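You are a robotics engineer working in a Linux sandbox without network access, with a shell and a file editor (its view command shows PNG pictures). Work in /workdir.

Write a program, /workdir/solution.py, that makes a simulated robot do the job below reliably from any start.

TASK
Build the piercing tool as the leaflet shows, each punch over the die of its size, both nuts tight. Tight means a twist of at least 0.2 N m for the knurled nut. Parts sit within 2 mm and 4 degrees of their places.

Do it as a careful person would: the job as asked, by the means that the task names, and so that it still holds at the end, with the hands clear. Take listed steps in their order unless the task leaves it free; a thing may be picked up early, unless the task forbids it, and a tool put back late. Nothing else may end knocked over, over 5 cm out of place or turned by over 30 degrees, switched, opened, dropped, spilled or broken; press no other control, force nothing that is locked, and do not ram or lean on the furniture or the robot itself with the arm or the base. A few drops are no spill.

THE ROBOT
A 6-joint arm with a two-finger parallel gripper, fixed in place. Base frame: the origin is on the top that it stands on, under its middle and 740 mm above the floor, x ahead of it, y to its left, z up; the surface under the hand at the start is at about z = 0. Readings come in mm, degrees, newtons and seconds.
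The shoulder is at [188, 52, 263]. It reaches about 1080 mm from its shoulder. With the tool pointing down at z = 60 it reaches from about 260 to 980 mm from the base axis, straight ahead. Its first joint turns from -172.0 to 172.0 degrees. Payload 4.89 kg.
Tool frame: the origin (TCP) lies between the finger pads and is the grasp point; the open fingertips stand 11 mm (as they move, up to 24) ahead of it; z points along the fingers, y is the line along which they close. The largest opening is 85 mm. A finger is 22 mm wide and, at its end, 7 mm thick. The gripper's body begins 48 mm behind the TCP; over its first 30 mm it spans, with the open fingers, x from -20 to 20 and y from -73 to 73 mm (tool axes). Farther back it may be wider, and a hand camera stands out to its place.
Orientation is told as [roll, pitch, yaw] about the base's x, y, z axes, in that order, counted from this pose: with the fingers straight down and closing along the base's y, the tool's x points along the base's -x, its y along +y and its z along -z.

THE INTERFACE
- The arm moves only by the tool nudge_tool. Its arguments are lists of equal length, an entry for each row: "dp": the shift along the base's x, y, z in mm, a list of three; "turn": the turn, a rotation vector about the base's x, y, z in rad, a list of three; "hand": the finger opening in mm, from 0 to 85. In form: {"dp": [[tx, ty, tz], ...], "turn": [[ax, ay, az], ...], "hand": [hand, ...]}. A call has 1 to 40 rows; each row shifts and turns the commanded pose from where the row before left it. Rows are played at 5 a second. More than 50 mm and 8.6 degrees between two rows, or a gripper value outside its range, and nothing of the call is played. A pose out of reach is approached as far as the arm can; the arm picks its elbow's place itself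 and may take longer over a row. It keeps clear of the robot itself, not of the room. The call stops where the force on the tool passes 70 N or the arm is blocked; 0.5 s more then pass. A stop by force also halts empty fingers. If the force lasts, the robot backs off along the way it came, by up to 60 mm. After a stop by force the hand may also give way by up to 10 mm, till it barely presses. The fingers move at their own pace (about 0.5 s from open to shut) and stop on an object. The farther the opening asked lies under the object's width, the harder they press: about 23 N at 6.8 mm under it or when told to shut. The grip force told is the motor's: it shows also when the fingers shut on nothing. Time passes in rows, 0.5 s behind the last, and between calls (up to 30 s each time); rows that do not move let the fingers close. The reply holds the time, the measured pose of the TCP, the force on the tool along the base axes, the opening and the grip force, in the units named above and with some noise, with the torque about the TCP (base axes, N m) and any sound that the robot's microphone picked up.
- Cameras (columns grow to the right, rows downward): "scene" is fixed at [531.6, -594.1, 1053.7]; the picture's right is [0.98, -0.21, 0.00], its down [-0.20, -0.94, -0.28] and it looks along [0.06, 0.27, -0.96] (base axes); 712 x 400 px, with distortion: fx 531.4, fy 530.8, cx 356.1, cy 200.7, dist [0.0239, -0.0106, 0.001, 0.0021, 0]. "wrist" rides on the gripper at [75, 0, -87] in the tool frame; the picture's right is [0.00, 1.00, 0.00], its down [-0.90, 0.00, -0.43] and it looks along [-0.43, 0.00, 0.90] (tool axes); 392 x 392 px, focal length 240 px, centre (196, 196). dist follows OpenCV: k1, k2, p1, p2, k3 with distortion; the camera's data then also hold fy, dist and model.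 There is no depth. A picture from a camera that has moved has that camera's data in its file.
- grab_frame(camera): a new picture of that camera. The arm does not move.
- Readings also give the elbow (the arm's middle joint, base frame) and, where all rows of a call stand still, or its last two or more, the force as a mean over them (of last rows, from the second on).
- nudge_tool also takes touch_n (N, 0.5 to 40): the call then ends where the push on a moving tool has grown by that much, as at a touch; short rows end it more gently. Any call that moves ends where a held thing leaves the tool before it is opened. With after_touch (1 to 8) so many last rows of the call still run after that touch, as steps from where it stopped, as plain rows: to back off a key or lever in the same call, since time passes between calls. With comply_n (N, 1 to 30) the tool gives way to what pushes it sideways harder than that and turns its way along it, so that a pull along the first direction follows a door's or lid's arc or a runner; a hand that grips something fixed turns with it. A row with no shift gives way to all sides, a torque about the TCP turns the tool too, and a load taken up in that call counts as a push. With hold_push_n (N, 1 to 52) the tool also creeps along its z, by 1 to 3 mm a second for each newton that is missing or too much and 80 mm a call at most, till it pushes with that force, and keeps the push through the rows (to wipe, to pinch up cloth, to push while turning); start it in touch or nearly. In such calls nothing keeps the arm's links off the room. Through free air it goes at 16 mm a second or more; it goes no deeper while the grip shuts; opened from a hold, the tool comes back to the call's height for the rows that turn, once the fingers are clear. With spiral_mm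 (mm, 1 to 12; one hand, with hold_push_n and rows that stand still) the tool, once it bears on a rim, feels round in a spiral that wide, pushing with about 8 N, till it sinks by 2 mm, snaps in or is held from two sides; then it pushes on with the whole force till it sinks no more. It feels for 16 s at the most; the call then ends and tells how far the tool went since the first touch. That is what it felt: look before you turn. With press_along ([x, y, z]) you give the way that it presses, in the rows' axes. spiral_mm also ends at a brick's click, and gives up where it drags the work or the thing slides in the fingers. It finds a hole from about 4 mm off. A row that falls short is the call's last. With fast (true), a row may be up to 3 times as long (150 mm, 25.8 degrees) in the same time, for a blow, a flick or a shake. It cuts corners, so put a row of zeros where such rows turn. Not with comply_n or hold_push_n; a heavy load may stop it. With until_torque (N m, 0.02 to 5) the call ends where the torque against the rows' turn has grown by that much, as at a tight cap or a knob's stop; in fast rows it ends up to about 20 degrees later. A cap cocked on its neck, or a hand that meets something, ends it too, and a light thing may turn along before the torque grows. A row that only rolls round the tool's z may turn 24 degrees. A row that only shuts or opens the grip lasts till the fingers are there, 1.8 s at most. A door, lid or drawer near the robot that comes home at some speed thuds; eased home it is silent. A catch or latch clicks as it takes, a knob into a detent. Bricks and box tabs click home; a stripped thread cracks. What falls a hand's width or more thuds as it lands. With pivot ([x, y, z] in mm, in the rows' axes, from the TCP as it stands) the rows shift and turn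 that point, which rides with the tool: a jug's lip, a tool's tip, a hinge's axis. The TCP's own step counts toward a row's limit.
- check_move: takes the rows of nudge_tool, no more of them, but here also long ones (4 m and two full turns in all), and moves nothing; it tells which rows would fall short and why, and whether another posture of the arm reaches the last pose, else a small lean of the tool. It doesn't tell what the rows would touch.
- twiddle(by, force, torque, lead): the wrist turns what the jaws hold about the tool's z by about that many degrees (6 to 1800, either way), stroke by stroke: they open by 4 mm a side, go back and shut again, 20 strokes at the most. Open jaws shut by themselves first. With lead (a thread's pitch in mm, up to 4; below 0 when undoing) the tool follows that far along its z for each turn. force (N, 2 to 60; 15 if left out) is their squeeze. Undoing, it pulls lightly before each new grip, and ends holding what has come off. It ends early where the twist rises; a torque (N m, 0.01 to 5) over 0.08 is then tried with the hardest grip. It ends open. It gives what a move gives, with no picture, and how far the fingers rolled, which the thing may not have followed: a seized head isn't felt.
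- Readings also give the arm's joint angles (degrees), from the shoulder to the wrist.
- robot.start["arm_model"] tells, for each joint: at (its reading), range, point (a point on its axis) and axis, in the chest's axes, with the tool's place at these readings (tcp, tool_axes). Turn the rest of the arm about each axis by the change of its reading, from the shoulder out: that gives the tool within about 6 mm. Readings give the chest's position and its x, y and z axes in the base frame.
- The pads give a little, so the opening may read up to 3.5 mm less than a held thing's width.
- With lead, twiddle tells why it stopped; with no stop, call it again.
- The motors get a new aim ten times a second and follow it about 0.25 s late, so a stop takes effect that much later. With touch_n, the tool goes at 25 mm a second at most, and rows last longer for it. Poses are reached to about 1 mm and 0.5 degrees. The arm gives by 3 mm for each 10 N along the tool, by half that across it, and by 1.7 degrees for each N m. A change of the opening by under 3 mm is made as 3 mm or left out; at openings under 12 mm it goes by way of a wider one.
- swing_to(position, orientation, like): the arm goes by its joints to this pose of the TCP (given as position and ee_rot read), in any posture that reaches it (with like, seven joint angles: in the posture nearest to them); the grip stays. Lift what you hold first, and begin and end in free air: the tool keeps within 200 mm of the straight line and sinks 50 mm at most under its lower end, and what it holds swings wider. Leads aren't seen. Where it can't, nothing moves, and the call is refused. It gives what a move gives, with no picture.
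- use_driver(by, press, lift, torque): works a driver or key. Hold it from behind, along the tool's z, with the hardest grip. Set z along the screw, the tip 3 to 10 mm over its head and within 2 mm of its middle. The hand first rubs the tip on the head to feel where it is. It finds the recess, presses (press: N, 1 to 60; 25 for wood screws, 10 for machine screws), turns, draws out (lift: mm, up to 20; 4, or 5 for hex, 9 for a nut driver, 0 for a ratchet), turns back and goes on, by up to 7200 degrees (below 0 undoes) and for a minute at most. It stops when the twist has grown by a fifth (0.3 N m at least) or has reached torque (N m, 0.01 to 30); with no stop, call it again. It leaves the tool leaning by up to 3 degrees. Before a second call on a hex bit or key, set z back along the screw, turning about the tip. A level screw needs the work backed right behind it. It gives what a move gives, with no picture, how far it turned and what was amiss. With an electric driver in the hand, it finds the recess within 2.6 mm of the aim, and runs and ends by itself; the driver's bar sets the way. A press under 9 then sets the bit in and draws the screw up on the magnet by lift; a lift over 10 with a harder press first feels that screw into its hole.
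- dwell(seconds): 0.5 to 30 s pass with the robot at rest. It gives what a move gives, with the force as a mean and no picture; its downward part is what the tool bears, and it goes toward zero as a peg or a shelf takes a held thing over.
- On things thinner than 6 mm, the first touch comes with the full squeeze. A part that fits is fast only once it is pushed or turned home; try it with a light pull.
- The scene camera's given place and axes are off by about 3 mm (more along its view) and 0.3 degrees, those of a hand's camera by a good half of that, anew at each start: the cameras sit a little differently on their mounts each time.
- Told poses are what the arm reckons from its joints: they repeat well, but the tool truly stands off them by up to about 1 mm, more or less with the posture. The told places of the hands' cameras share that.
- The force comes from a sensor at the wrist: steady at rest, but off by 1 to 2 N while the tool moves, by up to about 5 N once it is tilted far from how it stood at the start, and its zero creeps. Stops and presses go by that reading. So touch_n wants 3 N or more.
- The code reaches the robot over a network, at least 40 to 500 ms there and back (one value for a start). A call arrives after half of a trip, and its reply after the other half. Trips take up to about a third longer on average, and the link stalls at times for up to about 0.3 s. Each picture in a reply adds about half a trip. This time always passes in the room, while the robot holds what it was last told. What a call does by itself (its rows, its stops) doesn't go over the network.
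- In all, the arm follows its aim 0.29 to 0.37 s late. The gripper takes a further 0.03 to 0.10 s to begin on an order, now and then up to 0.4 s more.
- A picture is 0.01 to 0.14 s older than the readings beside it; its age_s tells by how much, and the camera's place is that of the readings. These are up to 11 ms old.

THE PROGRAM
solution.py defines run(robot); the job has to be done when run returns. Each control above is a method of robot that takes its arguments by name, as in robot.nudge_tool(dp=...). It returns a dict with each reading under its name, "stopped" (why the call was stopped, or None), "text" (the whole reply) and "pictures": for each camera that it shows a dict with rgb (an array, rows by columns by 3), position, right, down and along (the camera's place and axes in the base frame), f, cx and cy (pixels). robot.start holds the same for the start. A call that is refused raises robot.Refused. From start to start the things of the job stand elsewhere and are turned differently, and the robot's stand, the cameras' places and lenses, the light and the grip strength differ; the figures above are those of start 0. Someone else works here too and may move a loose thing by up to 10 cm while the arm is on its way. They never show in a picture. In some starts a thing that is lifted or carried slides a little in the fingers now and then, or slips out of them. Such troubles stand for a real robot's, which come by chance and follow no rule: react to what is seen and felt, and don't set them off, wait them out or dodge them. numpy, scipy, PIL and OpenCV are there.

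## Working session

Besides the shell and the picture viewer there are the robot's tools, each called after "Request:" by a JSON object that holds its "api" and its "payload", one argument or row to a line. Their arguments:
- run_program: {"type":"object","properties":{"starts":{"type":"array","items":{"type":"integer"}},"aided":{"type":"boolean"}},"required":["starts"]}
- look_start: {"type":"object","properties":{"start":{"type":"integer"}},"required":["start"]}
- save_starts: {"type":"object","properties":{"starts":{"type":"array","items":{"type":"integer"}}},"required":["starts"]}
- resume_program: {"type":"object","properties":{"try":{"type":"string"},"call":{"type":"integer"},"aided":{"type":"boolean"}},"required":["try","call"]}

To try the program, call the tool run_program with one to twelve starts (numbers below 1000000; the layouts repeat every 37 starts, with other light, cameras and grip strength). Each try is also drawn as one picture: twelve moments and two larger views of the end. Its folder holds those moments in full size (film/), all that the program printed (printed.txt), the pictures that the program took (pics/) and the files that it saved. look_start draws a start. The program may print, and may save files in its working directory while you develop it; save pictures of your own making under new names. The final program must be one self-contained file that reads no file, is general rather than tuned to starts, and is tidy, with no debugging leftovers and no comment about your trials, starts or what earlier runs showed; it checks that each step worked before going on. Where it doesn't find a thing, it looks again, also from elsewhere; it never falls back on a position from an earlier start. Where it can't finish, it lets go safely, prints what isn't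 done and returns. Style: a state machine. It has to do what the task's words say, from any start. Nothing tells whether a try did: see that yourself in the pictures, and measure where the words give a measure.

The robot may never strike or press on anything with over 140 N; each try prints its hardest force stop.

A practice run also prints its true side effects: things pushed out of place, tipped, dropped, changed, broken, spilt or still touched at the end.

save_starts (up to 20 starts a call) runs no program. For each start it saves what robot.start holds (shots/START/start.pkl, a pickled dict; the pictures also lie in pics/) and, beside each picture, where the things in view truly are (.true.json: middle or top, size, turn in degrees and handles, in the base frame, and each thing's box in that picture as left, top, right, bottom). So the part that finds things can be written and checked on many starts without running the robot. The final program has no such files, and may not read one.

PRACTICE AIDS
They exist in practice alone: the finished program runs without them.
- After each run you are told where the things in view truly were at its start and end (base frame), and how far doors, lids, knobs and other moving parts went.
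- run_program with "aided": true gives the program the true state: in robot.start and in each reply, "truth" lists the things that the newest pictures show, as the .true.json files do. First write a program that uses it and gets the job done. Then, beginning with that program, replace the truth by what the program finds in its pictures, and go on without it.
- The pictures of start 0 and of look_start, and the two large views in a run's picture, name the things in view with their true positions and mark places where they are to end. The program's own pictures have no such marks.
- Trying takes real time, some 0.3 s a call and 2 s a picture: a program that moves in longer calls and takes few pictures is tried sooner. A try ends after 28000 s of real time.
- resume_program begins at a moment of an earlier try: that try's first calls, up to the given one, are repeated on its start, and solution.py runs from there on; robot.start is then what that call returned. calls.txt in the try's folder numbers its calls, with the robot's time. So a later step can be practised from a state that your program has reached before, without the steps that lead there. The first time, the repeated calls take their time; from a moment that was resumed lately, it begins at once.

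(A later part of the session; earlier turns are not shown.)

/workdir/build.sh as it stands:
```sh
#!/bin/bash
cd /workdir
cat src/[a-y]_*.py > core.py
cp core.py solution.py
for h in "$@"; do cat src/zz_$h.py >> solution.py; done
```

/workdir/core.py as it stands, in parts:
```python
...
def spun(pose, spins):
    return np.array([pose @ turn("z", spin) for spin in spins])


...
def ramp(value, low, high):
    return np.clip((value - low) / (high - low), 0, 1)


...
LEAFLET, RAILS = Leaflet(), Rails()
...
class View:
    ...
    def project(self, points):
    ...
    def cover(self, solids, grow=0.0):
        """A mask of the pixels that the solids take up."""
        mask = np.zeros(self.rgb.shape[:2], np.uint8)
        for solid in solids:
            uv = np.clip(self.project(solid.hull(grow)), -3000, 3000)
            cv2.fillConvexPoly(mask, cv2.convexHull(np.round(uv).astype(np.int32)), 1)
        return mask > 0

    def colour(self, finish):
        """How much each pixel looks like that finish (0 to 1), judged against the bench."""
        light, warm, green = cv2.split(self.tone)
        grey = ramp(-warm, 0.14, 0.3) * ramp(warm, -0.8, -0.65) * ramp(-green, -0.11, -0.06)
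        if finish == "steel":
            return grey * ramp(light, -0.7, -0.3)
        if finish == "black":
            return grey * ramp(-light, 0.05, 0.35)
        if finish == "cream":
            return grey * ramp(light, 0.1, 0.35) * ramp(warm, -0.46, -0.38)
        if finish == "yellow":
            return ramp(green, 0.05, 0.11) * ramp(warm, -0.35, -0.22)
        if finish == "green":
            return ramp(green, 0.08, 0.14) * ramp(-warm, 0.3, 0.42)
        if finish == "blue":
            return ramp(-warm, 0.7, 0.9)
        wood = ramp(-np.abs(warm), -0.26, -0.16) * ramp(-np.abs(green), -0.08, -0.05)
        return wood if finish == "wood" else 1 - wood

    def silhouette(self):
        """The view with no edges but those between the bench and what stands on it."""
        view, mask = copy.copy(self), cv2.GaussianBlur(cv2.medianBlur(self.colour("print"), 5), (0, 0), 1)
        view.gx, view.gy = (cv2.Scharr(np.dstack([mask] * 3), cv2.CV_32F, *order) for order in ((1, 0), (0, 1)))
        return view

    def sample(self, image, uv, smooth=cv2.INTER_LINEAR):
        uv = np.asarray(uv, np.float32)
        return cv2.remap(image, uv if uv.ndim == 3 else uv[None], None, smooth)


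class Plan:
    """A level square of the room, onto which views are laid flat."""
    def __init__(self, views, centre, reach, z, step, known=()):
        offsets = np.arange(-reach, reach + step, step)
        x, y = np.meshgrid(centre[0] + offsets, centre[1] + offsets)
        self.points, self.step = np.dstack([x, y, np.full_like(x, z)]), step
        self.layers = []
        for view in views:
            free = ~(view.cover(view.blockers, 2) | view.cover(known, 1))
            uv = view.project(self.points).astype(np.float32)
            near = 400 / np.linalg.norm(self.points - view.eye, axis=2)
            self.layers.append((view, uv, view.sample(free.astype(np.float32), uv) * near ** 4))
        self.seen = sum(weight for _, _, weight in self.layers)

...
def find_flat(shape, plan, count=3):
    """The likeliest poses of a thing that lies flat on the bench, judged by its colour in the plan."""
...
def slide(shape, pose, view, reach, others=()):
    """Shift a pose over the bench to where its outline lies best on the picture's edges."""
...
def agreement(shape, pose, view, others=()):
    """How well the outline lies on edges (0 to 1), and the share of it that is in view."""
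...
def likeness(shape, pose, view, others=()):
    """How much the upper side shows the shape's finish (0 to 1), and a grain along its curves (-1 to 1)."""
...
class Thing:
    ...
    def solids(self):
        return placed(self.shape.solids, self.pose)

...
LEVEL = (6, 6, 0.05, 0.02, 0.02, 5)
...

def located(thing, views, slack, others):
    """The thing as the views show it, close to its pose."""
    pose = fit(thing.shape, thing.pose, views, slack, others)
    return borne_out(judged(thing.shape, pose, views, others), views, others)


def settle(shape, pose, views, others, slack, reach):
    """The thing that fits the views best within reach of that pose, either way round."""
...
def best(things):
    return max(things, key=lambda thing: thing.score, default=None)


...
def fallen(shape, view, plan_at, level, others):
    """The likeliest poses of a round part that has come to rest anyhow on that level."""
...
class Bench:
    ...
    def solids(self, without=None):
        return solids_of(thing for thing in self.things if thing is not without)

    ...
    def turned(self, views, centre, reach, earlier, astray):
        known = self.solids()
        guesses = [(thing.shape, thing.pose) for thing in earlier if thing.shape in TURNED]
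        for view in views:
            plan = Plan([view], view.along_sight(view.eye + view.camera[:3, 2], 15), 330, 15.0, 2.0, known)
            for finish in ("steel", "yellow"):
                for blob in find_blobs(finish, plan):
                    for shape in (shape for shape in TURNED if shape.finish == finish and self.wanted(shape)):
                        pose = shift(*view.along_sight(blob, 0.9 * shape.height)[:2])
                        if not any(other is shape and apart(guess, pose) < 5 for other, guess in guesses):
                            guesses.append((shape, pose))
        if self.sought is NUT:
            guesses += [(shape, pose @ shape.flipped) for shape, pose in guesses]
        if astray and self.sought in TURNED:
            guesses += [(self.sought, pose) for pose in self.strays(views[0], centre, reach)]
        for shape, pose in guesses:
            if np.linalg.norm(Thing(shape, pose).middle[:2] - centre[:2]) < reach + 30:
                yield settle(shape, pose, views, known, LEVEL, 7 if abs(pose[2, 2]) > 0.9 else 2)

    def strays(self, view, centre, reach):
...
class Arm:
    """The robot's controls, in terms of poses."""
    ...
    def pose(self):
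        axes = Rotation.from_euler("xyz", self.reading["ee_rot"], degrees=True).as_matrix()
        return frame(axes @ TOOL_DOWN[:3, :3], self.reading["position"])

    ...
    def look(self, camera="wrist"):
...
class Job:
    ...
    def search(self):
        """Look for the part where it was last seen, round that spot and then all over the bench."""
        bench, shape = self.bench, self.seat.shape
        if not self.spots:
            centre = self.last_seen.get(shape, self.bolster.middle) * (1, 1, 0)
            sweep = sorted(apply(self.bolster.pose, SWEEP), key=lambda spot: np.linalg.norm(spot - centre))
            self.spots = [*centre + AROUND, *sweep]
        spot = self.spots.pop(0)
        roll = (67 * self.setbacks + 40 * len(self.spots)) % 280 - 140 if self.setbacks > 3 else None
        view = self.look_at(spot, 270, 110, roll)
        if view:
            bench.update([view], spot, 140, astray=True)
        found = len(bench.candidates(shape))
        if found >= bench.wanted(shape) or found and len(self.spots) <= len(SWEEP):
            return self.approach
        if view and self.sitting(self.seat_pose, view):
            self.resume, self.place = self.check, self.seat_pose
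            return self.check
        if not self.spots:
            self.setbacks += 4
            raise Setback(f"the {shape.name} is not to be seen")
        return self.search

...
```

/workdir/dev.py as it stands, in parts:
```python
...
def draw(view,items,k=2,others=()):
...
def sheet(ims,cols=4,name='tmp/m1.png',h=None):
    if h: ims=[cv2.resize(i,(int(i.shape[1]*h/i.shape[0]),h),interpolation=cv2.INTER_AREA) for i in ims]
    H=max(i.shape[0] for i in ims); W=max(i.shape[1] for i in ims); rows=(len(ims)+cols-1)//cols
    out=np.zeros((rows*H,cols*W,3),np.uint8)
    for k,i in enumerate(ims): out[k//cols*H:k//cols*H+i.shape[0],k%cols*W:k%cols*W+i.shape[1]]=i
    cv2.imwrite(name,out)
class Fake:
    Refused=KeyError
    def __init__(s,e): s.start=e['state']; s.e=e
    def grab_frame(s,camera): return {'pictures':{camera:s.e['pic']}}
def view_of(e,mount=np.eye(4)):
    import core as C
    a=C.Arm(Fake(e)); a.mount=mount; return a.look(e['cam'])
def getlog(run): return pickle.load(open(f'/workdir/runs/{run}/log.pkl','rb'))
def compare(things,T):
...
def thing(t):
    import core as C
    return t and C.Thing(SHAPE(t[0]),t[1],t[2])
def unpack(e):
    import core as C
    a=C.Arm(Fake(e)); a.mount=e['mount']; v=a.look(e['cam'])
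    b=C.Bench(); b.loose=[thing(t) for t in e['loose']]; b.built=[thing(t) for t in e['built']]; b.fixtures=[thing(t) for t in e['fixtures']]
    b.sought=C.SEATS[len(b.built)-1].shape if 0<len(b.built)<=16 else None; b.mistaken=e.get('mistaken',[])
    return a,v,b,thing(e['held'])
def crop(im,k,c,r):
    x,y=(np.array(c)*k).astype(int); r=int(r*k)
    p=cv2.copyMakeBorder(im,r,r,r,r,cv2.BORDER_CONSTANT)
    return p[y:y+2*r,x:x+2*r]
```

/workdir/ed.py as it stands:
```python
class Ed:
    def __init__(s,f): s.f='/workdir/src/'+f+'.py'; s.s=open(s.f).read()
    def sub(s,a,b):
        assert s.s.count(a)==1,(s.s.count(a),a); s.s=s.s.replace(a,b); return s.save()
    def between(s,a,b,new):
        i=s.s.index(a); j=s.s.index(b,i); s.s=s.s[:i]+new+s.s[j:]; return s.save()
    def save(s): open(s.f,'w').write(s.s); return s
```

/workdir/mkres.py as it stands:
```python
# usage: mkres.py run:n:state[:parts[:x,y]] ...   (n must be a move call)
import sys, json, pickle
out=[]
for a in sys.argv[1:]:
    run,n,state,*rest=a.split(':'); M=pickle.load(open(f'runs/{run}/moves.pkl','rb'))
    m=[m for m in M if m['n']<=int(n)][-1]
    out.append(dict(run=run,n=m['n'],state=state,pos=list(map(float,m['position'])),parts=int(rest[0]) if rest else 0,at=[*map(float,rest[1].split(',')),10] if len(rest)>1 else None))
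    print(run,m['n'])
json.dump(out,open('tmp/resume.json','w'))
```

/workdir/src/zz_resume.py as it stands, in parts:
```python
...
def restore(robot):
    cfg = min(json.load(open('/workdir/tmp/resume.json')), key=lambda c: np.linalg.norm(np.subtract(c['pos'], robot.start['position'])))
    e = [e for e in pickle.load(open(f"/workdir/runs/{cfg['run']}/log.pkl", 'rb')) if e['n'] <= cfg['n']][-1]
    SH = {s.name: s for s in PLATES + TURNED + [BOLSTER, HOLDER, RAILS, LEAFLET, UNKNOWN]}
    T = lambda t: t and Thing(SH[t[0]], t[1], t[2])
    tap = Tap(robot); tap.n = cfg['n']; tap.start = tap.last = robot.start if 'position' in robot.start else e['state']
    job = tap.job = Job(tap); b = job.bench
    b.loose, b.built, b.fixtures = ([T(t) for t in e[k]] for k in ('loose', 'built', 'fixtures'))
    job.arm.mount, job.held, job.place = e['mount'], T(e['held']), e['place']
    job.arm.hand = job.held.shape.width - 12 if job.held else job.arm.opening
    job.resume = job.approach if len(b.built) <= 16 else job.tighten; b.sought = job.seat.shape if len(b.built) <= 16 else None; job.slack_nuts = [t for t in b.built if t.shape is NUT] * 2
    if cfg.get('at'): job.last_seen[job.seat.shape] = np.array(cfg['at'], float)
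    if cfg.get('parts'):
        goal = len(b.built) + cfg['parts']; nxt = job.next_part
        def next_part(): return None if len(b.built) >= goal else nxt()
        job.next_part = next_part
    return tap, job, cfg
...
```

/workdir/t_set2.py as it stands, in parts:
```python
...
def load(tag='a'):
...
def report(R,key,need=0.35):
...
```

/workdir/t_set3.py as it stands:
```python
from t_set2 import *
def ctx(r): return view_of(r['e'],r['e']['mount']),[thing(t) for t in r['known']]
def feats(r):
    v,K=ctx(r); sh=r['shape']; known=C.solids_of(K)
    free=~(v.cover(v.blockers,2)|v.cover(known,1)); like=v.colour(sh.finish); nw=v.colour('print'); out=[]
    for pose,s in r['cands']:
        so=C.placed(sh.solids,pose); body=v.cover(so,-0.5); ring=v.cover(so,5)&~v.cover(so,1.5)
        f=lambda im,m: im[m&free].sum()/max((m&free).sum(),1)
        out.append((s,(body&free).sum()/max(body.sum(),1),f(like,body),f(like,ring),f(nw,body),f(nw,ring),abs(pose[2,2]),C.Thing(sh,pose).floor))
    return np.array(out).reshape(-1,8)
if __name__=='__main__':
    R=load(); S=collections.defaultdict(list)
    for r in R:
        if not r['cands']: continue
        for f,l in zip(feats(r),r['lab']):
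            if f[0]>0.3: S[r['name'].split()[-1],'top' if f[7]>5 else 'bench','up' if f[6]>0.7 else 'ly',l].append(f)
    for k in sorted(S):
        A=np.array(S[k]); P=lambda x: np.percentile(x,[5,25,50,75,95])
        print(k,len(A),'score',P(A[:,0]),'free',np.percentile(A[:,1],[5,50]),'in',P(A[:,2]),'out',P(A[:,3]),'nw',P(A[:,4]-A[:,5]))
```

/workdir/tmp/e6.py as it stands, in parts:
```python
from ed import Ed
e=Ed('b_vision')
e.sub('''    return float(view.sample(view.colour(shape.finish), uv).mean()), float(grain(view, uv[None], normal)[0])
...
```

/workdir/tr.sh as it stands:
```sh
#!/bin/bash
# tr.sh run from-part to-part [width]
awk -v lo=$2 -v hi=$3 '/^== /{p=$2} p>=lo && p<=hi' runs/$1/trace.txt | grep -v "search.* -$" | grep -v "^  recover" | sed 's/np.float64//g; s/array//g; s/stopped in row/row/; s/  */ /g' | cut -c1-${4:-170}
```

```bash
cd /workdir && cat > tmp/e2.py <<'EOF'
from ed import Ed
e=Ed('c_bench')
e.sub('''def located(thing''','''def stands_out(thing, view, bare):
    """How well its finish fills the thing's silhouette and ends there (-1 to 1), judged by the bare pixels."""
    body = view.cover(thing.solids, -0.5)
    rim = view.cover(thing.solids, 5) & ~view.cover(thing.solids, 1.5)
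    finish = view.colour(thing.shape.finish) * bare
    inside, outside = (finish[mask].sum() / max(bare[mask].sum(), 1) for mask in (body, rim))
    return bare[body].sum() / max(body.sum(), 1) * (2 * ramp(inside - 3 * outside, 0.45, 0.85) - 1)


def located(thing''')
e.sub('''                yield settle(shape, pose, views, known, LEVEL, 7 if abs(pose[2, 2]) > 0.9 else 2)
''','''                thing = settle(shape, pose, views, known, LEVEL, 7 if abs(pose[2, 2]) > 0.9 else 2)
                if shape.finish == "steel" and pose[2, 2] < 0.9:
                    thing.score *= 0.9 + 0.3 * stands_out(thing, views[0], views[0].bare(known))
                yield thing
''')
e=Ed('b_vision')
e.sub('''    def colour(self, finish):
        """How much each pixel''','''    def bare(self, known):
        """A mask of the pixels that neither the robot nor the known solids take up."""
        return ~(self.cover(self.blockers, 2) | self.cover(known, 1))

    def colour(self, finish):
        """How much each pixel''')
e.sub('''            free = ~(view.cover(view.blockers, 2) | view.cover(known, 1))
''','')
e.sub('view.sample(free.astype(np.float32), uv)','view.sample(view.bare(known).astype(np.float32), uv)')
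e=Ed('f_job')
e.sub('''            self.setbacks += 4
''','''            self.setbacks, bench.mistaken = self.setbacks + 4, []
''')
EOF
./py tmp/e2.py && ./build.sh dev && timeout 300 ./py t_ly3.py 042_start135:310:350 && ./tr.sh 042_start146 12 12 170 | grep -v 'check would' | head -30
```

```text
042_start135 317 search small punch [] [([677.0, -232.0, 5.0], 86, -123.0)]
042_start135 322 search small punch [(array([ 679.1, -230.7,    4.9]), [0.73, -0.68, 0.07], np.float64(0.42))] [([677.0, -232.0, 5.0], 86, -123.0)]
042_start135 325 sight small punch [(array([ 678.2, -231.7,    4.9]), [0.73, -0.68, 0.07], np.float64(0.52))] [([677.0, -232.0, 5.0], 86, -123.0)]
042_start135 332 search small punch [(array([ 549.6, -258.3,   35.9]), [0.99, -0.08, 0.07], np.float64(0.37))] [([677.0, -232.0, 5.0], 86, -123.0)]
042_start135 337 search small punch [] [([677.0, -232.0, 5.0], 86, -123.0)]
042_start135 340 search small punch [(array([ 678. , -231.5,    4.9]), [0.72, -0.69, 0.07], np.float64(0.56))] [([677.0, -232.0, 5.0], 86, -123.0)]
042_start135 343 sight small punch [] [([677.0, -232.0, 5.0], 86, -123.0)]
042_start135 348 search small punch [] [([677.0, -232.0, 5.0], 86, -123.0)]
== 12 medium punch #344 t=645.4
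 sight #346-347 [ 475.4 -142.6 0. ] 0.58 err [-0.6 0.4 -0.5] tilt 0.0/0 lean 0 cost 1.7
 #352 nudge [] pos [405.3, -453.6, 186.8] F [0.3, 0.8, 0.4] o 19.6 g 0.0 | ['heard: thud']
 DROP medium punch row 9/15 at [ 96.6 -75.8 143.1]
 !! aim #350-353 t=664.7: the held thing left the tool (test) 
 search #357-360 [(([ 386. , -493.6, 6.4]), (0.37), 'err [1. 0.4 0.4] tilt 86.0/86')]
 !! approach #360-360 t=673.6: the medium punch is out of reach 
 !! search #419-434 t=804.6: the medium punch is not to be seen [punch 0.00 [ 329.1 -551.2 35.8]]
 !! search #500-515 t=978.7: the medium punch is not to be seen [punch 0.00 [ 329.1 -551.2 35.8]]
 SKIP medium punch
```

```bash
cd /workdir && sed -i 's/thing.score \*= 0.9 + 0.3 \* stands_out/thing.score *= 0.85 + 0.3 * stands_out/' src/c_bench.py && ./build.sh dev && timeout 300 ./py t_ly3.py 042_start146:355:400
```

```text
042_start146 360 search medium punch [(array([ 386.1, -493.5,    6.4]), [0.13, -0.99, 0.07], np.float64(0.43))] [([385.0, -494.0, 6.0], 86, 18.0)]
042_start146 365 search medium punch [] [([385.0, -494.0, 6.0], 86, 18.0)]
042_start146 368 search medium punch [(array([ 385.9, -493.6,    6.4]), [0.18, -0.98, 0.07], np.float64(0.44))] [([385.0, -494.0, 6.0], 86, 18.0)]
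042_start146 371 search medium punch [(array([ 385.3, -493.2,    6.4]), [0.11, -0.99, 0.07], np.float64(0.45))] [([385.0, -494.0, 6.0], 86, 18.0)]
042_start146 374 search medium punch [] [([385.0, -494.0, 6.0], 86, 18.0)]
042_start146 377 search medium punch [] [([385.0, -494.0, 6.0], 86, 18.0)]
042_start146 380 search medium punch [] [([385.0, -494.0, 6.0], 86, 18.0)]
042_start146 383 search medium punch [(array([ 385.2, -493.5,    6.4]), [0.11, -0.99, 0.07], np.float64(0.39))] [([385.0, -494.0, 6.0], 86, 18.0)]
042_start146 386 search medium punch [] [([385.0, -494.0, 6.0], 86, 18.0)]
042_start146 389 search medium punch [] [([385.0, -494.0, 6.0], 86, 18.0)]
042_start146 392 search medium punch [] [([385.0, -494.0, 6.0], 86, 18.0)]
042_start146 395 search medium punch [] [([385.0, -494.0, 6.0], 86, 18.0)]
042_start146 398 search medium punch [] [([385.0, -494.0, 6.0], 86, 18.0)]
```

View /workdir/tmp/m1.png

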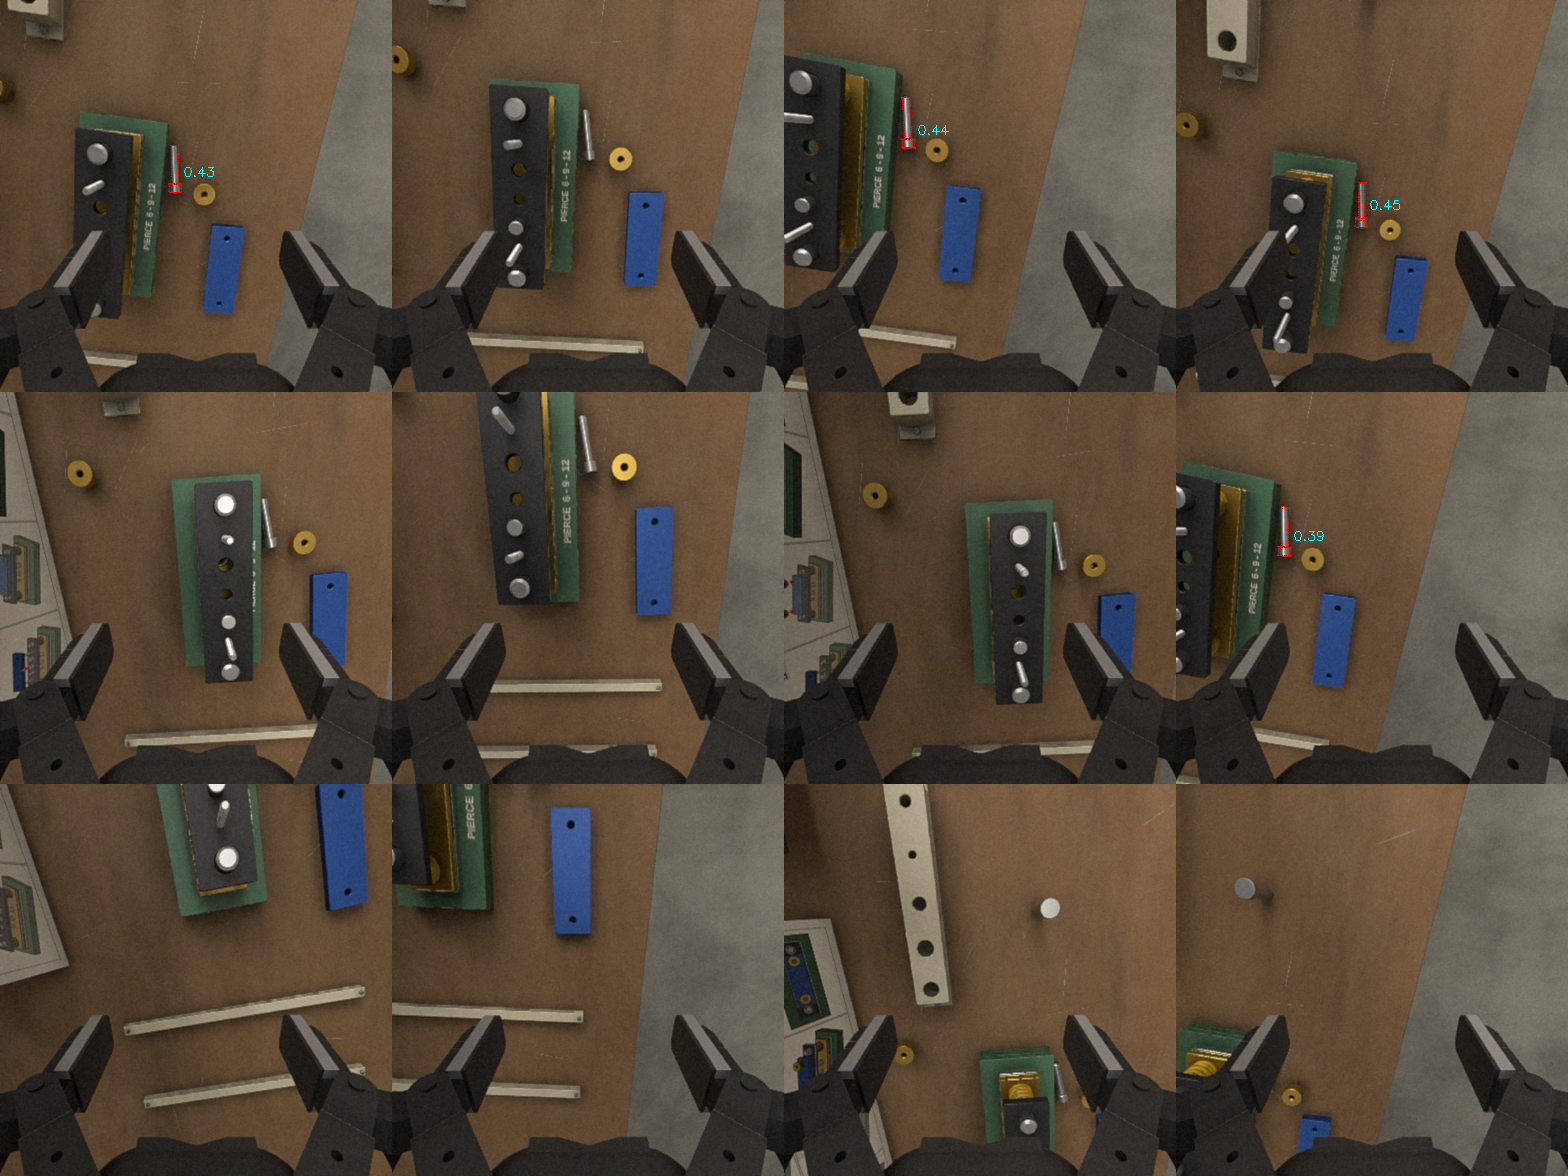

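```bash
cd /workdir && cat > t_ly4.py <<'EOF'
from dev import *; import core as C, sys
np.set_printoptions(precision=2,suppress=True,linewidth=200)
run=sys.argv[1]; L=getlog(run); ims=[]
for e in L:
    if e['n'] in map(int,sys.argv[2:]):
        arm,v,b,h=unpack(e); b.mistaken=[]; sh=b.sought
        b.loose=[t for t in b.loose if t.shape is not sh or abs(t.pose[2,2])>0.9]
        c=np.array([t['centre'] for t in e['truth'] if t['name']==sh.name and t['tilt']>20][0],float); known=b.solids()
        plan=C.Plan([v],c,60,sh.radius,1.5,known)
        print(e['n'],c,'flat',[(p[:2,3],round(np.degrees(np.arctan2(p[1,0],p[0,0])))) for p in C.find_flat(sh,plan,4)])
        T=[]
        for p in C.fallen(sh,v,lambda z:C.Plan([v],c,60,z,1.5,known),0,known):
            t=C.settle(sh,p,[v],known,C.LEVEL,2)
            if abs(p[2,2])<0.5 and np.linalg.norm(t.middle-c)<12: print('   ',t.middle,t.pose[:3,2],round(t.score,2),np.round(C.agreement(sh,t.pose,v,known),2),np.round(C.likeness(sh,t.pose,v,known),2),C.stands_out(t,v,v.bare(known)).round(2)); T.append(t)
        t=C.best(T)
        ims+=[crop(draw(v,[],6),6,v.project(c),32),crop(draw(v,[(sh,t.pose)] if t else [],6),6,v.project(c),32)]
sheet(ims,4)
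EOF
timeout 300 ./py t_ly4.py 042_start146 360 365 374 377
```

```text
360 [ 385. -494.    6.] flat [(array([ 385., -494.]), -76), (array([ 389.5, -512. ]), 99), (array([ 379., -473.]), 111)]
    [ 385.88 -493.52    6.35] [ 0.12 -0.99  0.07] 0.37 [0.37 1.  ] [0.97 0.82] 1.0
    [ 385.76 -493.54    6.35] [ 0.16 -0.99  0.07] 0.36 [0.36 1.  ] [0.99 0.79] 1.0
365 [ 385. -494.    6.] flat [(array([ 385., -494.]), -76), (array([ 389.5, -512. ]), 111), (array([ 379., -476.]), 111)]
    [ 385.04 -494.19    6.35] [ 0.11 -0.99  0.07] 0.29 [0.29 1.  ] [0.96 0.85] 1.0
    [ 386.63 -494.03    6.35] [ 0.16 -0.98  0.07] 0.28 [0.28 1.  ] [0.92 0.75] 0.71
374 [ 385. -494.    6.] flat [(array([ 385., -494.]), -76), (array([ 389.5, -512. ]), 111), (array([ 380.5, -476. ]), -76)]
    [ 382.41 -494.42    6.35] [-0.32  0.94  0.07] 0.31 [0.38 0.48] [0.93 0.78] -0.16
    [ 383.3  -493.93    6.35] [-0.25  0.97  0.07] 0.35 [0.36 0.58] [0.95 0.85] 0.48
    [ 385.22 -505.74    6.35] [ 0.47 -0.88  0.07] 0.13 [0.13 0.77] [0.63 0.39] -0.73
    [ 382.76 -483.19    6.35] [-0.36  0.93  0.07] 0.16 [0.21 0.47] [0.76 0.71] -0.58
    [ 383.21 -483.3     6.35] [-0.34  0.94  0.07] 0.16 [0.19 0.51] [0.74 0.71] -0.63
377 [ 385. -494.    6.] flat [(array([ 385. , -492.5]), -76), (array([ 389.5, -510.5]), 111), (array([ 379. , -474.5]), 111)]
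    [ 386.41 -493.82    6.35] [ 0.12 -0.99  0.07] 0.28 [0.28 1.  ] [0.94 0.82] 0.35
    [ 385.48 -493.95    6.35] [ 0.15 -0.99  0.07] 0.27 [0.27 1.  ] [1.   0.83] 0.88
```

View /workdir/tmp/m1.png

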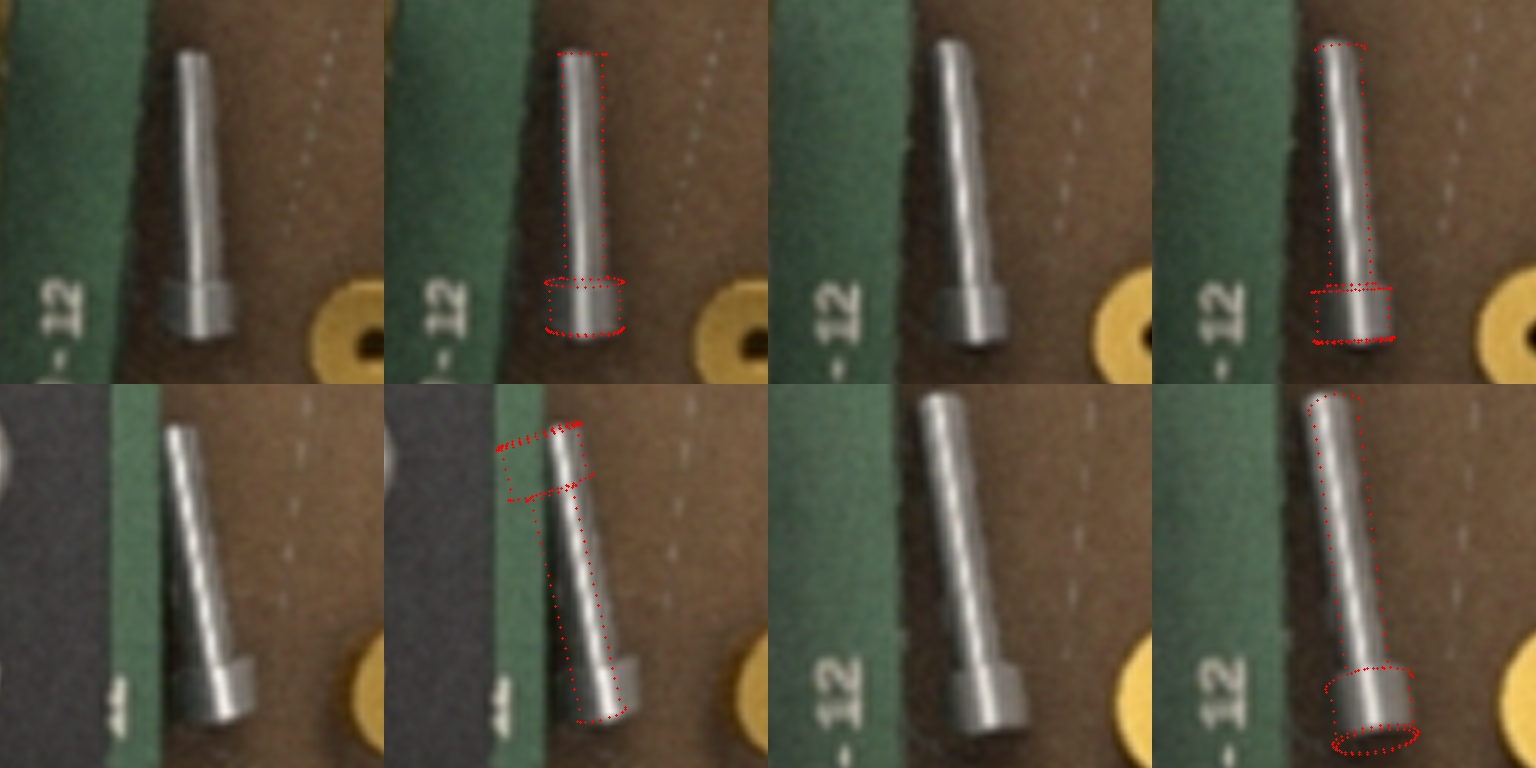

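```bash
cd /workdir && cat > t_set4.py <<'EOF'
from t_set3 import *
R=load()
for r in R: r['F']=feats(r) if r['cands'] else np.zeros((0,8)); r['base']=[s for _,s in r['cands']]; r['up']=np.array([p[2,2] for p,_ in r['cands']]); del r['e']
R=[r for r in R if r['shape'].finish=='steel']
for a,g,o,lo,hi in ((1,0.15,-0.04,0.45,0.85),(1,0.15,-0.04,0.55,0.9),(0.8,0.17,0.03,0.55,0.9),(0.8,0.2,0.03,0.6,0.95)):
    print(a,g,o,lo,hi)
    for r in R:
        F=r['F']; up=r['up'] if r['shape'].neck else np.abs(r['up'])
        r['new']=np.where(up<0.9,a*F[:,0]+o+g*F[:,1]*(2*C.ramp(F[:,2]-3*F[:,3],lo,hi)-1),F[:,0])
    for n in (0.35,0.42,0.49): report(R,'new',n)
EOF
timeout 500 ./py t_set4.py
```

```text
1 0.15 -0.04 0.45 0.85
new 0.35 bush {'ghost': 14, 'hit': 125, 'low': 1, 'near': 34, 'none': 49}
new 0.35 pillar {'ghost': 2, 'hit': 49, 'near': 2, 'none': 2}
new 0.35 punch {'ghost': 1, 'hit': 105, 'low': 4, 'near': 8, 'none': 7}
new 0.42 bush {'ghost': 4, 'hit': 113, 'low': 13, 'near': 24, 'none': 49}
new 0.42 pillar {'hit': 46, 'low': 3, 'near': 1, 'none': 2}
new 0.42 punch {'hit': 101, 'low': 8, 'none': 7}
new 0.49 bush {'ghost': 1, 'hit': 83, 'low': 43, 'near': 11, 'none': 49}
new 0.49 pillar {'hit': 42, 'low': 7, 'near': 1, 'none': 2}
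new 0.49 punch {'hit': 89, 'low': 20, 'none': 7}
1 0.15 -0.04 0.55 0.9
new 0.35 bush {'ghost': 13, 'hit': 117, 'low': 9, 'near': 36, 'none': 49}
new 0.35 pillar {'ghost': 2, 'hit': 49, 'near': 2, 'none': 2}
new 0.35 punch {'ghost': 1, 'hit': 104, 'low': 5, 'near': 3, 'none': 7}
new 0.42 bush {'ghost': 4, 'hit': 101, 'low': 25, 'near': 25, 'none': 49}
new 0.42 pillar {'hit': 46, 'low': 3, 'near': 1, 'none': 2}
new 0.42 punch {'hit': 98, 'low': 11, 'none': 7}
new 0.49 bush {'ghost': 1, 'hit': 71, 'low': 55, 'near': 11, 'none': 49}
new 0.49 pillar {'hit': 42, 'low': 7, 'near': 1, 'none': 2}
new 0.49 punch {'hit': 86, 'low': 23, 'none': 7}
0.8 0.17 0.03 0.55 0.9
new 0.35 bush {'ghost': 13, 'hit': 118, 'low': 8, 'near': 37, 'none': 49}
new 0.35 pillar {'ghost': 2, 'hit': 49, 'near': 2, 'none': 2}
new 0.35 punch {'ghost': 1, 'hit': 104, 'low': 5, 'near': 3, 'none': 7}
new 0.42 bush {'ghost': 4, 'hit': 99, 'low': 27, 'near': 25, 'none': 49}
new 0.42 pillar {'hit': 45, 'low': 4, 'near': 1, 'none': 2}
new 0.42 punch {'hit': 100, 'low': 9, 'none': 7}
new 0.49 bush {'ghost': 1, 'hit': 73, 'low': 53, 'near': 11, 'none': 49}
new 0.49 pillar {'hit': 43, 'low': 6, 'near': 1, 'none': 2}
new 0.49 punch {'hit': 90, 'low': 19, 'none': 7}
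0.8 0.2 0.03 0.6 0.95
new 0.35 bush {'ghost': 13, 'hit': 107, 'low': 19, 'near': 39, 'none': 49}
new 0.35 pillar {'ghost': 2, 'hit': 49, 'near': 2, 'none': 2}
new 0.35 punch {'ghost': 1, 'hit': 102, 'low': 7, 'near': 3, 'none': 7}
new 0.42 bush {'ghost': 4, 'hit': 85, 'low': 41, 'near': 25, 'none': 49}
new 0.42 pillar {'hit': 45, 'low': 4, 'near': 1, 'none': 2}
new 0.42 punch {'hit': 98, 'low': 11, 'none': 7}
new 0.49 bush {'ghost': 1, 'hit': 69, 'low': 57, 'near': 11, 'none': 49}
new 0.49 pillar {'hit': 39, 'low': 10, 'near': 1, 'none': 2}
new 0.49 punch {'hit': 85, 'low': 24, 'none': 7}
```

```bash
cd /workdir && cat > tmp/e3.py <<'EOF'
from ed import Ed
e=Ed('c_bench')
e.sub('thing.score *= 0.85 + 0.3 * stands_out(thing, views[0], views[0].bare(known))','thing.score += 0.15 * stands_out(thing, views[0], views[0].bare(known)) - 0.04')
e.sub('''        for fall in shape.falls:
            matches = [slide(shape, way @ fall, view, 4, others) for way in spun(spot, yaws)]
''','''        for ways in (half @ fall for fall in shape.falls for half in np.split(spun(spot, yaws), 2)):
            matches = [slide(shape, way, view, 4, others) for way in ways]
''')
EOF
./py tmp/e3.py && ./build.sh dev && timeout 300 ./py t_ly3.py 042_start146:355:385 042_start135:310:350 | cut -c1-200; python3 mkres.py 042_start146:353:search 042_start135:310:search 042_start139:138:search; ./tr.sh 042_start139 2 2 150 | head -8
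```

```text
042_start146 360 search medium punch [(array([ 386.1, -493.5,    6.4]), [0.13, -0.99, 0.07], np.float64(0.48))] [([385.0, -494.0, 6.0], 86, 18.0)]
042_start146 365 search medium punch [(array([ 384.7, -494.2,    6.4]), [0.11, -0.99, 0.07], np.float64(0.4))] [([385.0, -494.0, 6.0], 86, 18.0)]
042_start146 368 search medium punch [(array([ 385.9, -493.6,    6.4]), [0.18, -0.98, 0.07], np.float64(0.49))] [([385.0, -494.0, 6.0], 86, 18.0)]
042_start146 371 search medium punch [(array([ 385.3, -493.2,    6.4]), [0.11, -0.99, 0.07], np.float64(0.5))] [([385.0, -494.0, 6.0], 86, 18.0)]
042_start146 374 search medium punch [(array([ 383.4, -493.5,    6.4]), [0.19, -0.98, 0.07], np.float64(0.42))] [([385.0, -494.0, 6.0], 86, 18.0)]
042_start146 377 search medium punch [] [([385.0, -494.0, 6.0], 86, 18.0)]
042_start146 380 search medium punch [(array([ 383.4, -493.7,    6.4]), [0.19, -0.98, 0.07], np.float64(0.48))] [([385.0, -494.0, 6.0], 86, 18.0)]
042_start146 383 search medium punch [(array([ 385.2, -493.5,    6.4]), [0.11, -0.99, 0.07], np.float64(0.45))] [([385.0, -494.0, 6.0], 86, 18.0)]
042_start135 317 search small punch [(array([ 679.5, -231. ,    4.9]), [0.72, -0.7, 0.07], np.float64(0.51))] [([677.0, -232.0, 5.0], 86, -123.0)]
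042_start135 322 search small punch [(array([ 679.1, -230.7,    4.9]), [0.73, -0.68, 0.07], np.float64(0.46))] [([677.0, -232.0, 5.0], 86, -123.0)]
042_start135 325 sight small punch [(array([ 678.2, -231.7,    4.9]), [0.73, -0.68, 0.07], np.float64(0.54))] [([677.0, -232.0, 5.0], 86, -123.0)]
042_start135 332 search small punch [(array([ 549.6, -258.3,   35.9]), [0.99, -0.08, 0.07], np.float64(0.37))] [([677.0, -232.0, 5.0], 86, -123.0)]
042_start135 337 search small punch [] [([677.0, -232.0, 5.0], 86, -123.0)]
042_start135 340 search small punch [(array([ 678. , -231.5,    4.9]), [0.72, -0.69, 0.07], np.float64(0.57))] [([677.0, -232.0, 5.0], 86, -123.0)]
042_start135 343 sight small punch [] [([677.0, -232.0, 5.0], 86, -123.0)]
042_start135 348 search small punch [] [([677.0, -232.0, 5.0], 86, -123.0)]
042_start146 353
042_start135 310
042_start139 137
== 2 guide pillar #100 t=153.3
 !! sight #102-103 t=156.4: the guide pillar is not as it was 
 search #138-141 [(([715.3, -52. , 8. ]), (0.46), 'err [110.3 64. 0. ] tilt 90.0/90')]
 !! approach #141-141 t=214.7: the guide pillar is out of reach 
 search #143-146 [(([ 604.2, -116.3, 8. ]), (0.65), 'err [-0.8 -0.3 -0. ] tilt 90.0/90'), (([699.3, -50.7, 8. ]), (0.52), 'err [94.3 65.3 0. ] tilt 90
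 !! approach #146-146 t=223.4: the guide pillar is out of reach 
 !! approach #148-148 t=230.3: the guide pillar is out of reach 
 search #150-153 [(([ 604.1, -116.8, 8. ]), (0.68), 'err [-0.9 -0.8 -0. ] tilt 90.0/90'), (([667.5, -90.6, 8. ]), (0.58), 'err [62.5 25.4 -0. ] tilt 9
```

```bash
cd /workdir && python3 - <<'EOF'
s=open('src/zz_resume.py').read()
s=s.replace("""    job.arm.hand = job.held""","""    class Fake:
        def __init__(s, x): s.start, s.x = x['state'], x
        def grab_frame(s, camera): return {'pictures': {camera: s.x['pic']}}
    V = []
    for x in pickle.load(open(f"/workdir/runs/{cfg['run']}/log.pkl", 'rb')):
        if x['tag'] in ('calibrate', 'survey'): a = Arm(Fake(x)); a.mount = e['mount']; V.append(a.look().silhouette())
    if V: b.fixtures[0] = settle(LEAFLET, b.fixtures[0].pose, V, (), LEVEL, 12)
    job.arm.hand = job.held""")
open('src/zz_resume.py','w').write(s)
EOF
python3 mkres.py 042_start146:353:recover:1:386,-490 042_start135:310:recover:1:600,-230 042_start139:101:search:1:600,-150; cat src/zz_quick.py; ./build.sh dev resume; grep -n '' runs/042_start146/calls.txt | sed -n 350,358p | cut -c1-150; grep -n '' runs/042_start135/calls.txt | sed -n 308,314p | cut -c1-150;  grep -n '' runs/042_start139/calls.txt | sed -n 100,105p | cut -c1-150
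```

```text
042_start146 353
042_start135 310
042_start139 99

def _rd(self):
    return self.next_part
_rd.__name__ = 'run_down'; Job.run_down = _rd
def _ti(self):
    return self.finish
_ti.__name__ = 'tighten'; Job.tighten = _ti
350:350 658.0 s nudge_tool
351:351 658.8 s check_move
352:352 662.8 s nudge_tool
353:353 664.7 s nudge_tool
354:354 666.4 s nudge_tool
355:355 668.3 s nudge_tool
356:356 669.6 s nudge_tool
357:357 671.2 s nudge_tool
358:358 671.8 s check_move
308:308 438.9 s check_move
309:309 442.2 s nudge_tool
310:310 443.8 s nudge_tool
311:311 445.2 s nudge_tool
312:312 446.8 s nudge_tool
313:313 447.7 s nudge_tool
314:314 448.9 s nudge_tool
100:100 153.6 s grab_frame
101:101 154.4 s check_move
102:102 156.4 s nudge_tool
103:103 156.8 s grab_frame
104:104 159.0 s nudge_tool
105:105 160.4 s nudge_tool
```

```bash
cd /workdir && python3 mkres.py 042_start146:364:search:1:386,-490 042_start135:321:search:1:640,-230 042_start139:140:search:1:600,-150
```

```text
042_start146 364
042_start135 321
042_start139 140
```

Request:
{"api": "resume_program", "payload": {
  "try": "042_start146",
  "call": 364,
  "aided": true
}}

```text
start 146: the program ran to its end; ended at 1532 s after 395 calls; force stops 0; side effects: none; picture: runs/043_start146/film.png
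truly, at the start (base frame, mm): guide pillar middle [240.0, -350.0, 48.0], turned 90.0 degrees; guide pillar middle [240.0, -305.0, 48.0], turned 90.0 degrees; small die bush middle [169.0, -388.0, 9.0], turned -155.0 degrees; medium die bush middle [187.0, -290.0, 9.0], turned 58.0 degrees; large die bush middle [283.0, -114.0, 9.0], turned -47.0 degrees; die plate middle [298.0, -830.0, 15.0], turned 90.0 degrees; stripper plate middle [446.0, -830.0, 15.0], turned 90.0 degrees; die spring middle [357.0, -341.0, 15.0], turned -87.0 degrees; die spring middle [293.0, -364.0, 15.0], turned 21.0 degrees; punch plate middle [150.0, -884.0, 25.0], turned -36.0 degrees; small punch middle [240.0, -215.0, 31.0], turned 90.0 degrees; medium punch middle [476.0, -143.0, 27.0], turned 128.0 degrees; large punch middle [364.0, -276.0, 27.0], turned -48.0 degrees; backing plate middle [461.0, -615.0, 5.0], turned -87.0 degrees; knurled nut middle [421.0, -516.0, 9.0], turned -101.0 degrees; knurled nut middle [193.0, -433.0, 9.0], turned 121.0 degrees
truly, at the end (base frame, mm): guide pillar middle [330.0, -622.0, 48.0], turned 90.0 degrees; guide pillar middle [330.0, -478.0, 48.0], turned 90.0 degrees; die plate middle [330.0, -550.0, 27.0], turned 90.0 degrees; stripper plate middle [330.0, -550.0, 36.0], turned 90.0 degrees; punch plate middle [330.0, -550.0, 90.0], turned 90.0 degrees; small punch middle [330.0, -574.0, 63.0], turned 90.0 degrees; medium punch middle [385.0, -494.0, 6.0], turned 18.0 degrees; large punch middle [364.0, -276.0, 27.0], turned -48.0 degrees; backing plate middle [461.0, -615.0, 5.0], turned -87.0 degrees; knurled nut middle [423.0, -517.0, 9.0], turned -97.0 degrees; knurled nut middle [193.0, -433.0, 9.0], turned 121.0 degrees
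approach: the medium punch is out of reach
drag: there is no clear way for the hand
approach: the medium punch is out of reach
approach: the medium punch is out of reach
search: the medium punch is not to be seen
approach: the medium punch is out of reach
drag: there is no clear way for the hand
approach: the medium punch is out of reach
search: the medium punch is not to be seen
approach: the medium punch is out of reach
drag: there is no clear way for the hand
approach: the medium punch is out of reach
approach: the medium punch is out of reach
search: the medium punch is not to be seen
Not done: medium punch, large punch, backing plate, knurled nut, knurled nut, tightening the nuts
```

Request:
{"api": "resume_program", "payload": {
  "try": "042_start135",
  "call": 321,
  "aided": true
}}

```text
start 135: the program ran to its end; ended at 849 s after 225 calls; force stops 0; side effects: none; picture: runs/044_start135/film.png
truly, at the start (base frame, mm): guide pillar middle [750.0, -140.0, 48.0], turned 0.0 degrees; guide pillar middle [795.0, -140.0, 48.0], turned 0.0 degrees; small die bush middle [798.0, -417.0, 9.0], turned -45.0 degrees; medium die bush middle [1056.0, -238.0, 9.0], turned -50.0 degrees; large die bush middle [656.0, -60.0, 9.0], turned -14.0 degrees; die plate middle [270.0, -227.0, 15.0], turned -2.0 degrees; stripper plate middle [270.0, -346.0, 15.0], turned 0.0 degrees; die spring middle [567.0, -386.0, 15.0], turned 7.0 degrees; die spring middle [963.0, -281.0, 15.0], turned 15.0 degrees; punch plate middle [385.0, -99.0, 25.0], turned -157.0 degrees; small punch middle [885.0, -140.0, 31.0], turned 0.0 degrees; medium punch middle [724.0, -224.0, 27.0], turned -4.0 degrees; large punch middle [617.0, -64.0, 27.0], turned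 -75.0 degrees; backing plate middle [449.0, -360.0, 5.0], turned 143.0 degrees; knurled nut middle [645.0, -363.0, 9.0], turned 63.0 degrees; knurled nut middle [779.0, -339.0, 9.0], turned 83.0 degrees
truly, at the end (base frame, mm): guide pillar middle [478.0, -230.0, 48.0], turned -30.0 degrees; guide pillar middle [622.0, -230.0, 48.0], turned -4.0 degrees; die plate middle [550.0, -230.0, 27.0], turned 0.0 degrees; stripper plate middle [550.0, -230.0, 36.0], turned 0.0 degrees; die spring middle [622.0, -230.0, 56.0], turned 14.0 degrees; punch plate middle [551.0, -230.0, 90.0], turned 0.0 degrees; small punch middle [677.0, -232.0, 5.0], turned -123.0 degrees; medium punch middle [724.0, -224.0, 27.0], turned -4.0 degrees; large punch middle [617.0, -64.0, 27.0], turned -75.0 degrees; backing plate middle [449.0, -360.0, 5.0], turned 143.0 degrees; knurled nut middle [645.0, -363.0, 9.0], turned 63.0 degrees; knurled nut middle [779.0, -339.0, 9.0], turned 83.0 degrees
sight: the small punch is not as it was
approach: the small punch is out of reach
sight: the small punch is not as it was
drag: there is no clear way for the hand
approach: the small punch is out of reach
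approach: the small punch is out of reach
sight: the small punch is not as it was
search: the small punch is not to be seen
sight: the small punch is not as it was
approach: the small punch is out of reach
sight: the small punch is not as it was
drag: there is no clear way for the hand
sight: the small punch is not as it was
approach: the small punch is out of reach
approach: the small punch is out of reach
sight: the small punch is not as it was
search: the small punch is not to be seen
Not done: small punch, medium punch, large punch, backing plate, knurled nut, knurled nut, tightening the nuts
```

Request:
{"api": "resume_program", "payload": {
  "try": "042_start139",
  "call": 140,
  "aided": true
}}

```text
start 139: the program ran to its end; ended at 317 s after 49 calls; force stops 0; side effects: none; picture: runs/045_start139/film.png
truly, at the start (base frame, mm): guide pillar middle [750.0, -240.0, 48.0], turned 0.0 degrees; guide pillar middle [795.0, -240.0, 48.0], turned 0.0 degrees; small die bush middle [922.0, -375.0, 9.0], turned -150.0 degrees; medium die bush middle [806.0, -376.0, 9.0], turned -154.0 degrees; large die bush middle [926.0, -323.0, 9.0], turned 69.0 degrees; die plate middle [270.0, -298.0, 15.0], turned 0.0 degrees; stripper plate middle [270.0, -446.0, 15.0], turned 0.0 degrees; die spring middle [702.0, -318.0, 15.0], turned 14.0 degrees; die spring middle [862.0, -413.0, 15.0], turned 154.0 degrees; punch plate middle [317.0, -188.0, 28.0], turned 165.0 degrees; small punch middle [885.0, -240.0, 31.0], turned 0.0 degrees; medium punch middle [839.0, -478.0, 27.0], turned -48.0 degrees; large punch middle [638.0, -412.0, 27.0], turned -70.0 degrees; backing plate middle [225.0, -367.0, 15.0], turned -8.0 degrees; knurled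 nut middle [781.0, -433.0, 9.0], turned 117.0 degrees; knurled nut middle [865.0, -175.0, 9.0], turned 62.0 degrees
truly, at the end (base frame, mm): 
approach: the guide pillar is out of reach
approach: the guide pillar is out of reach
```

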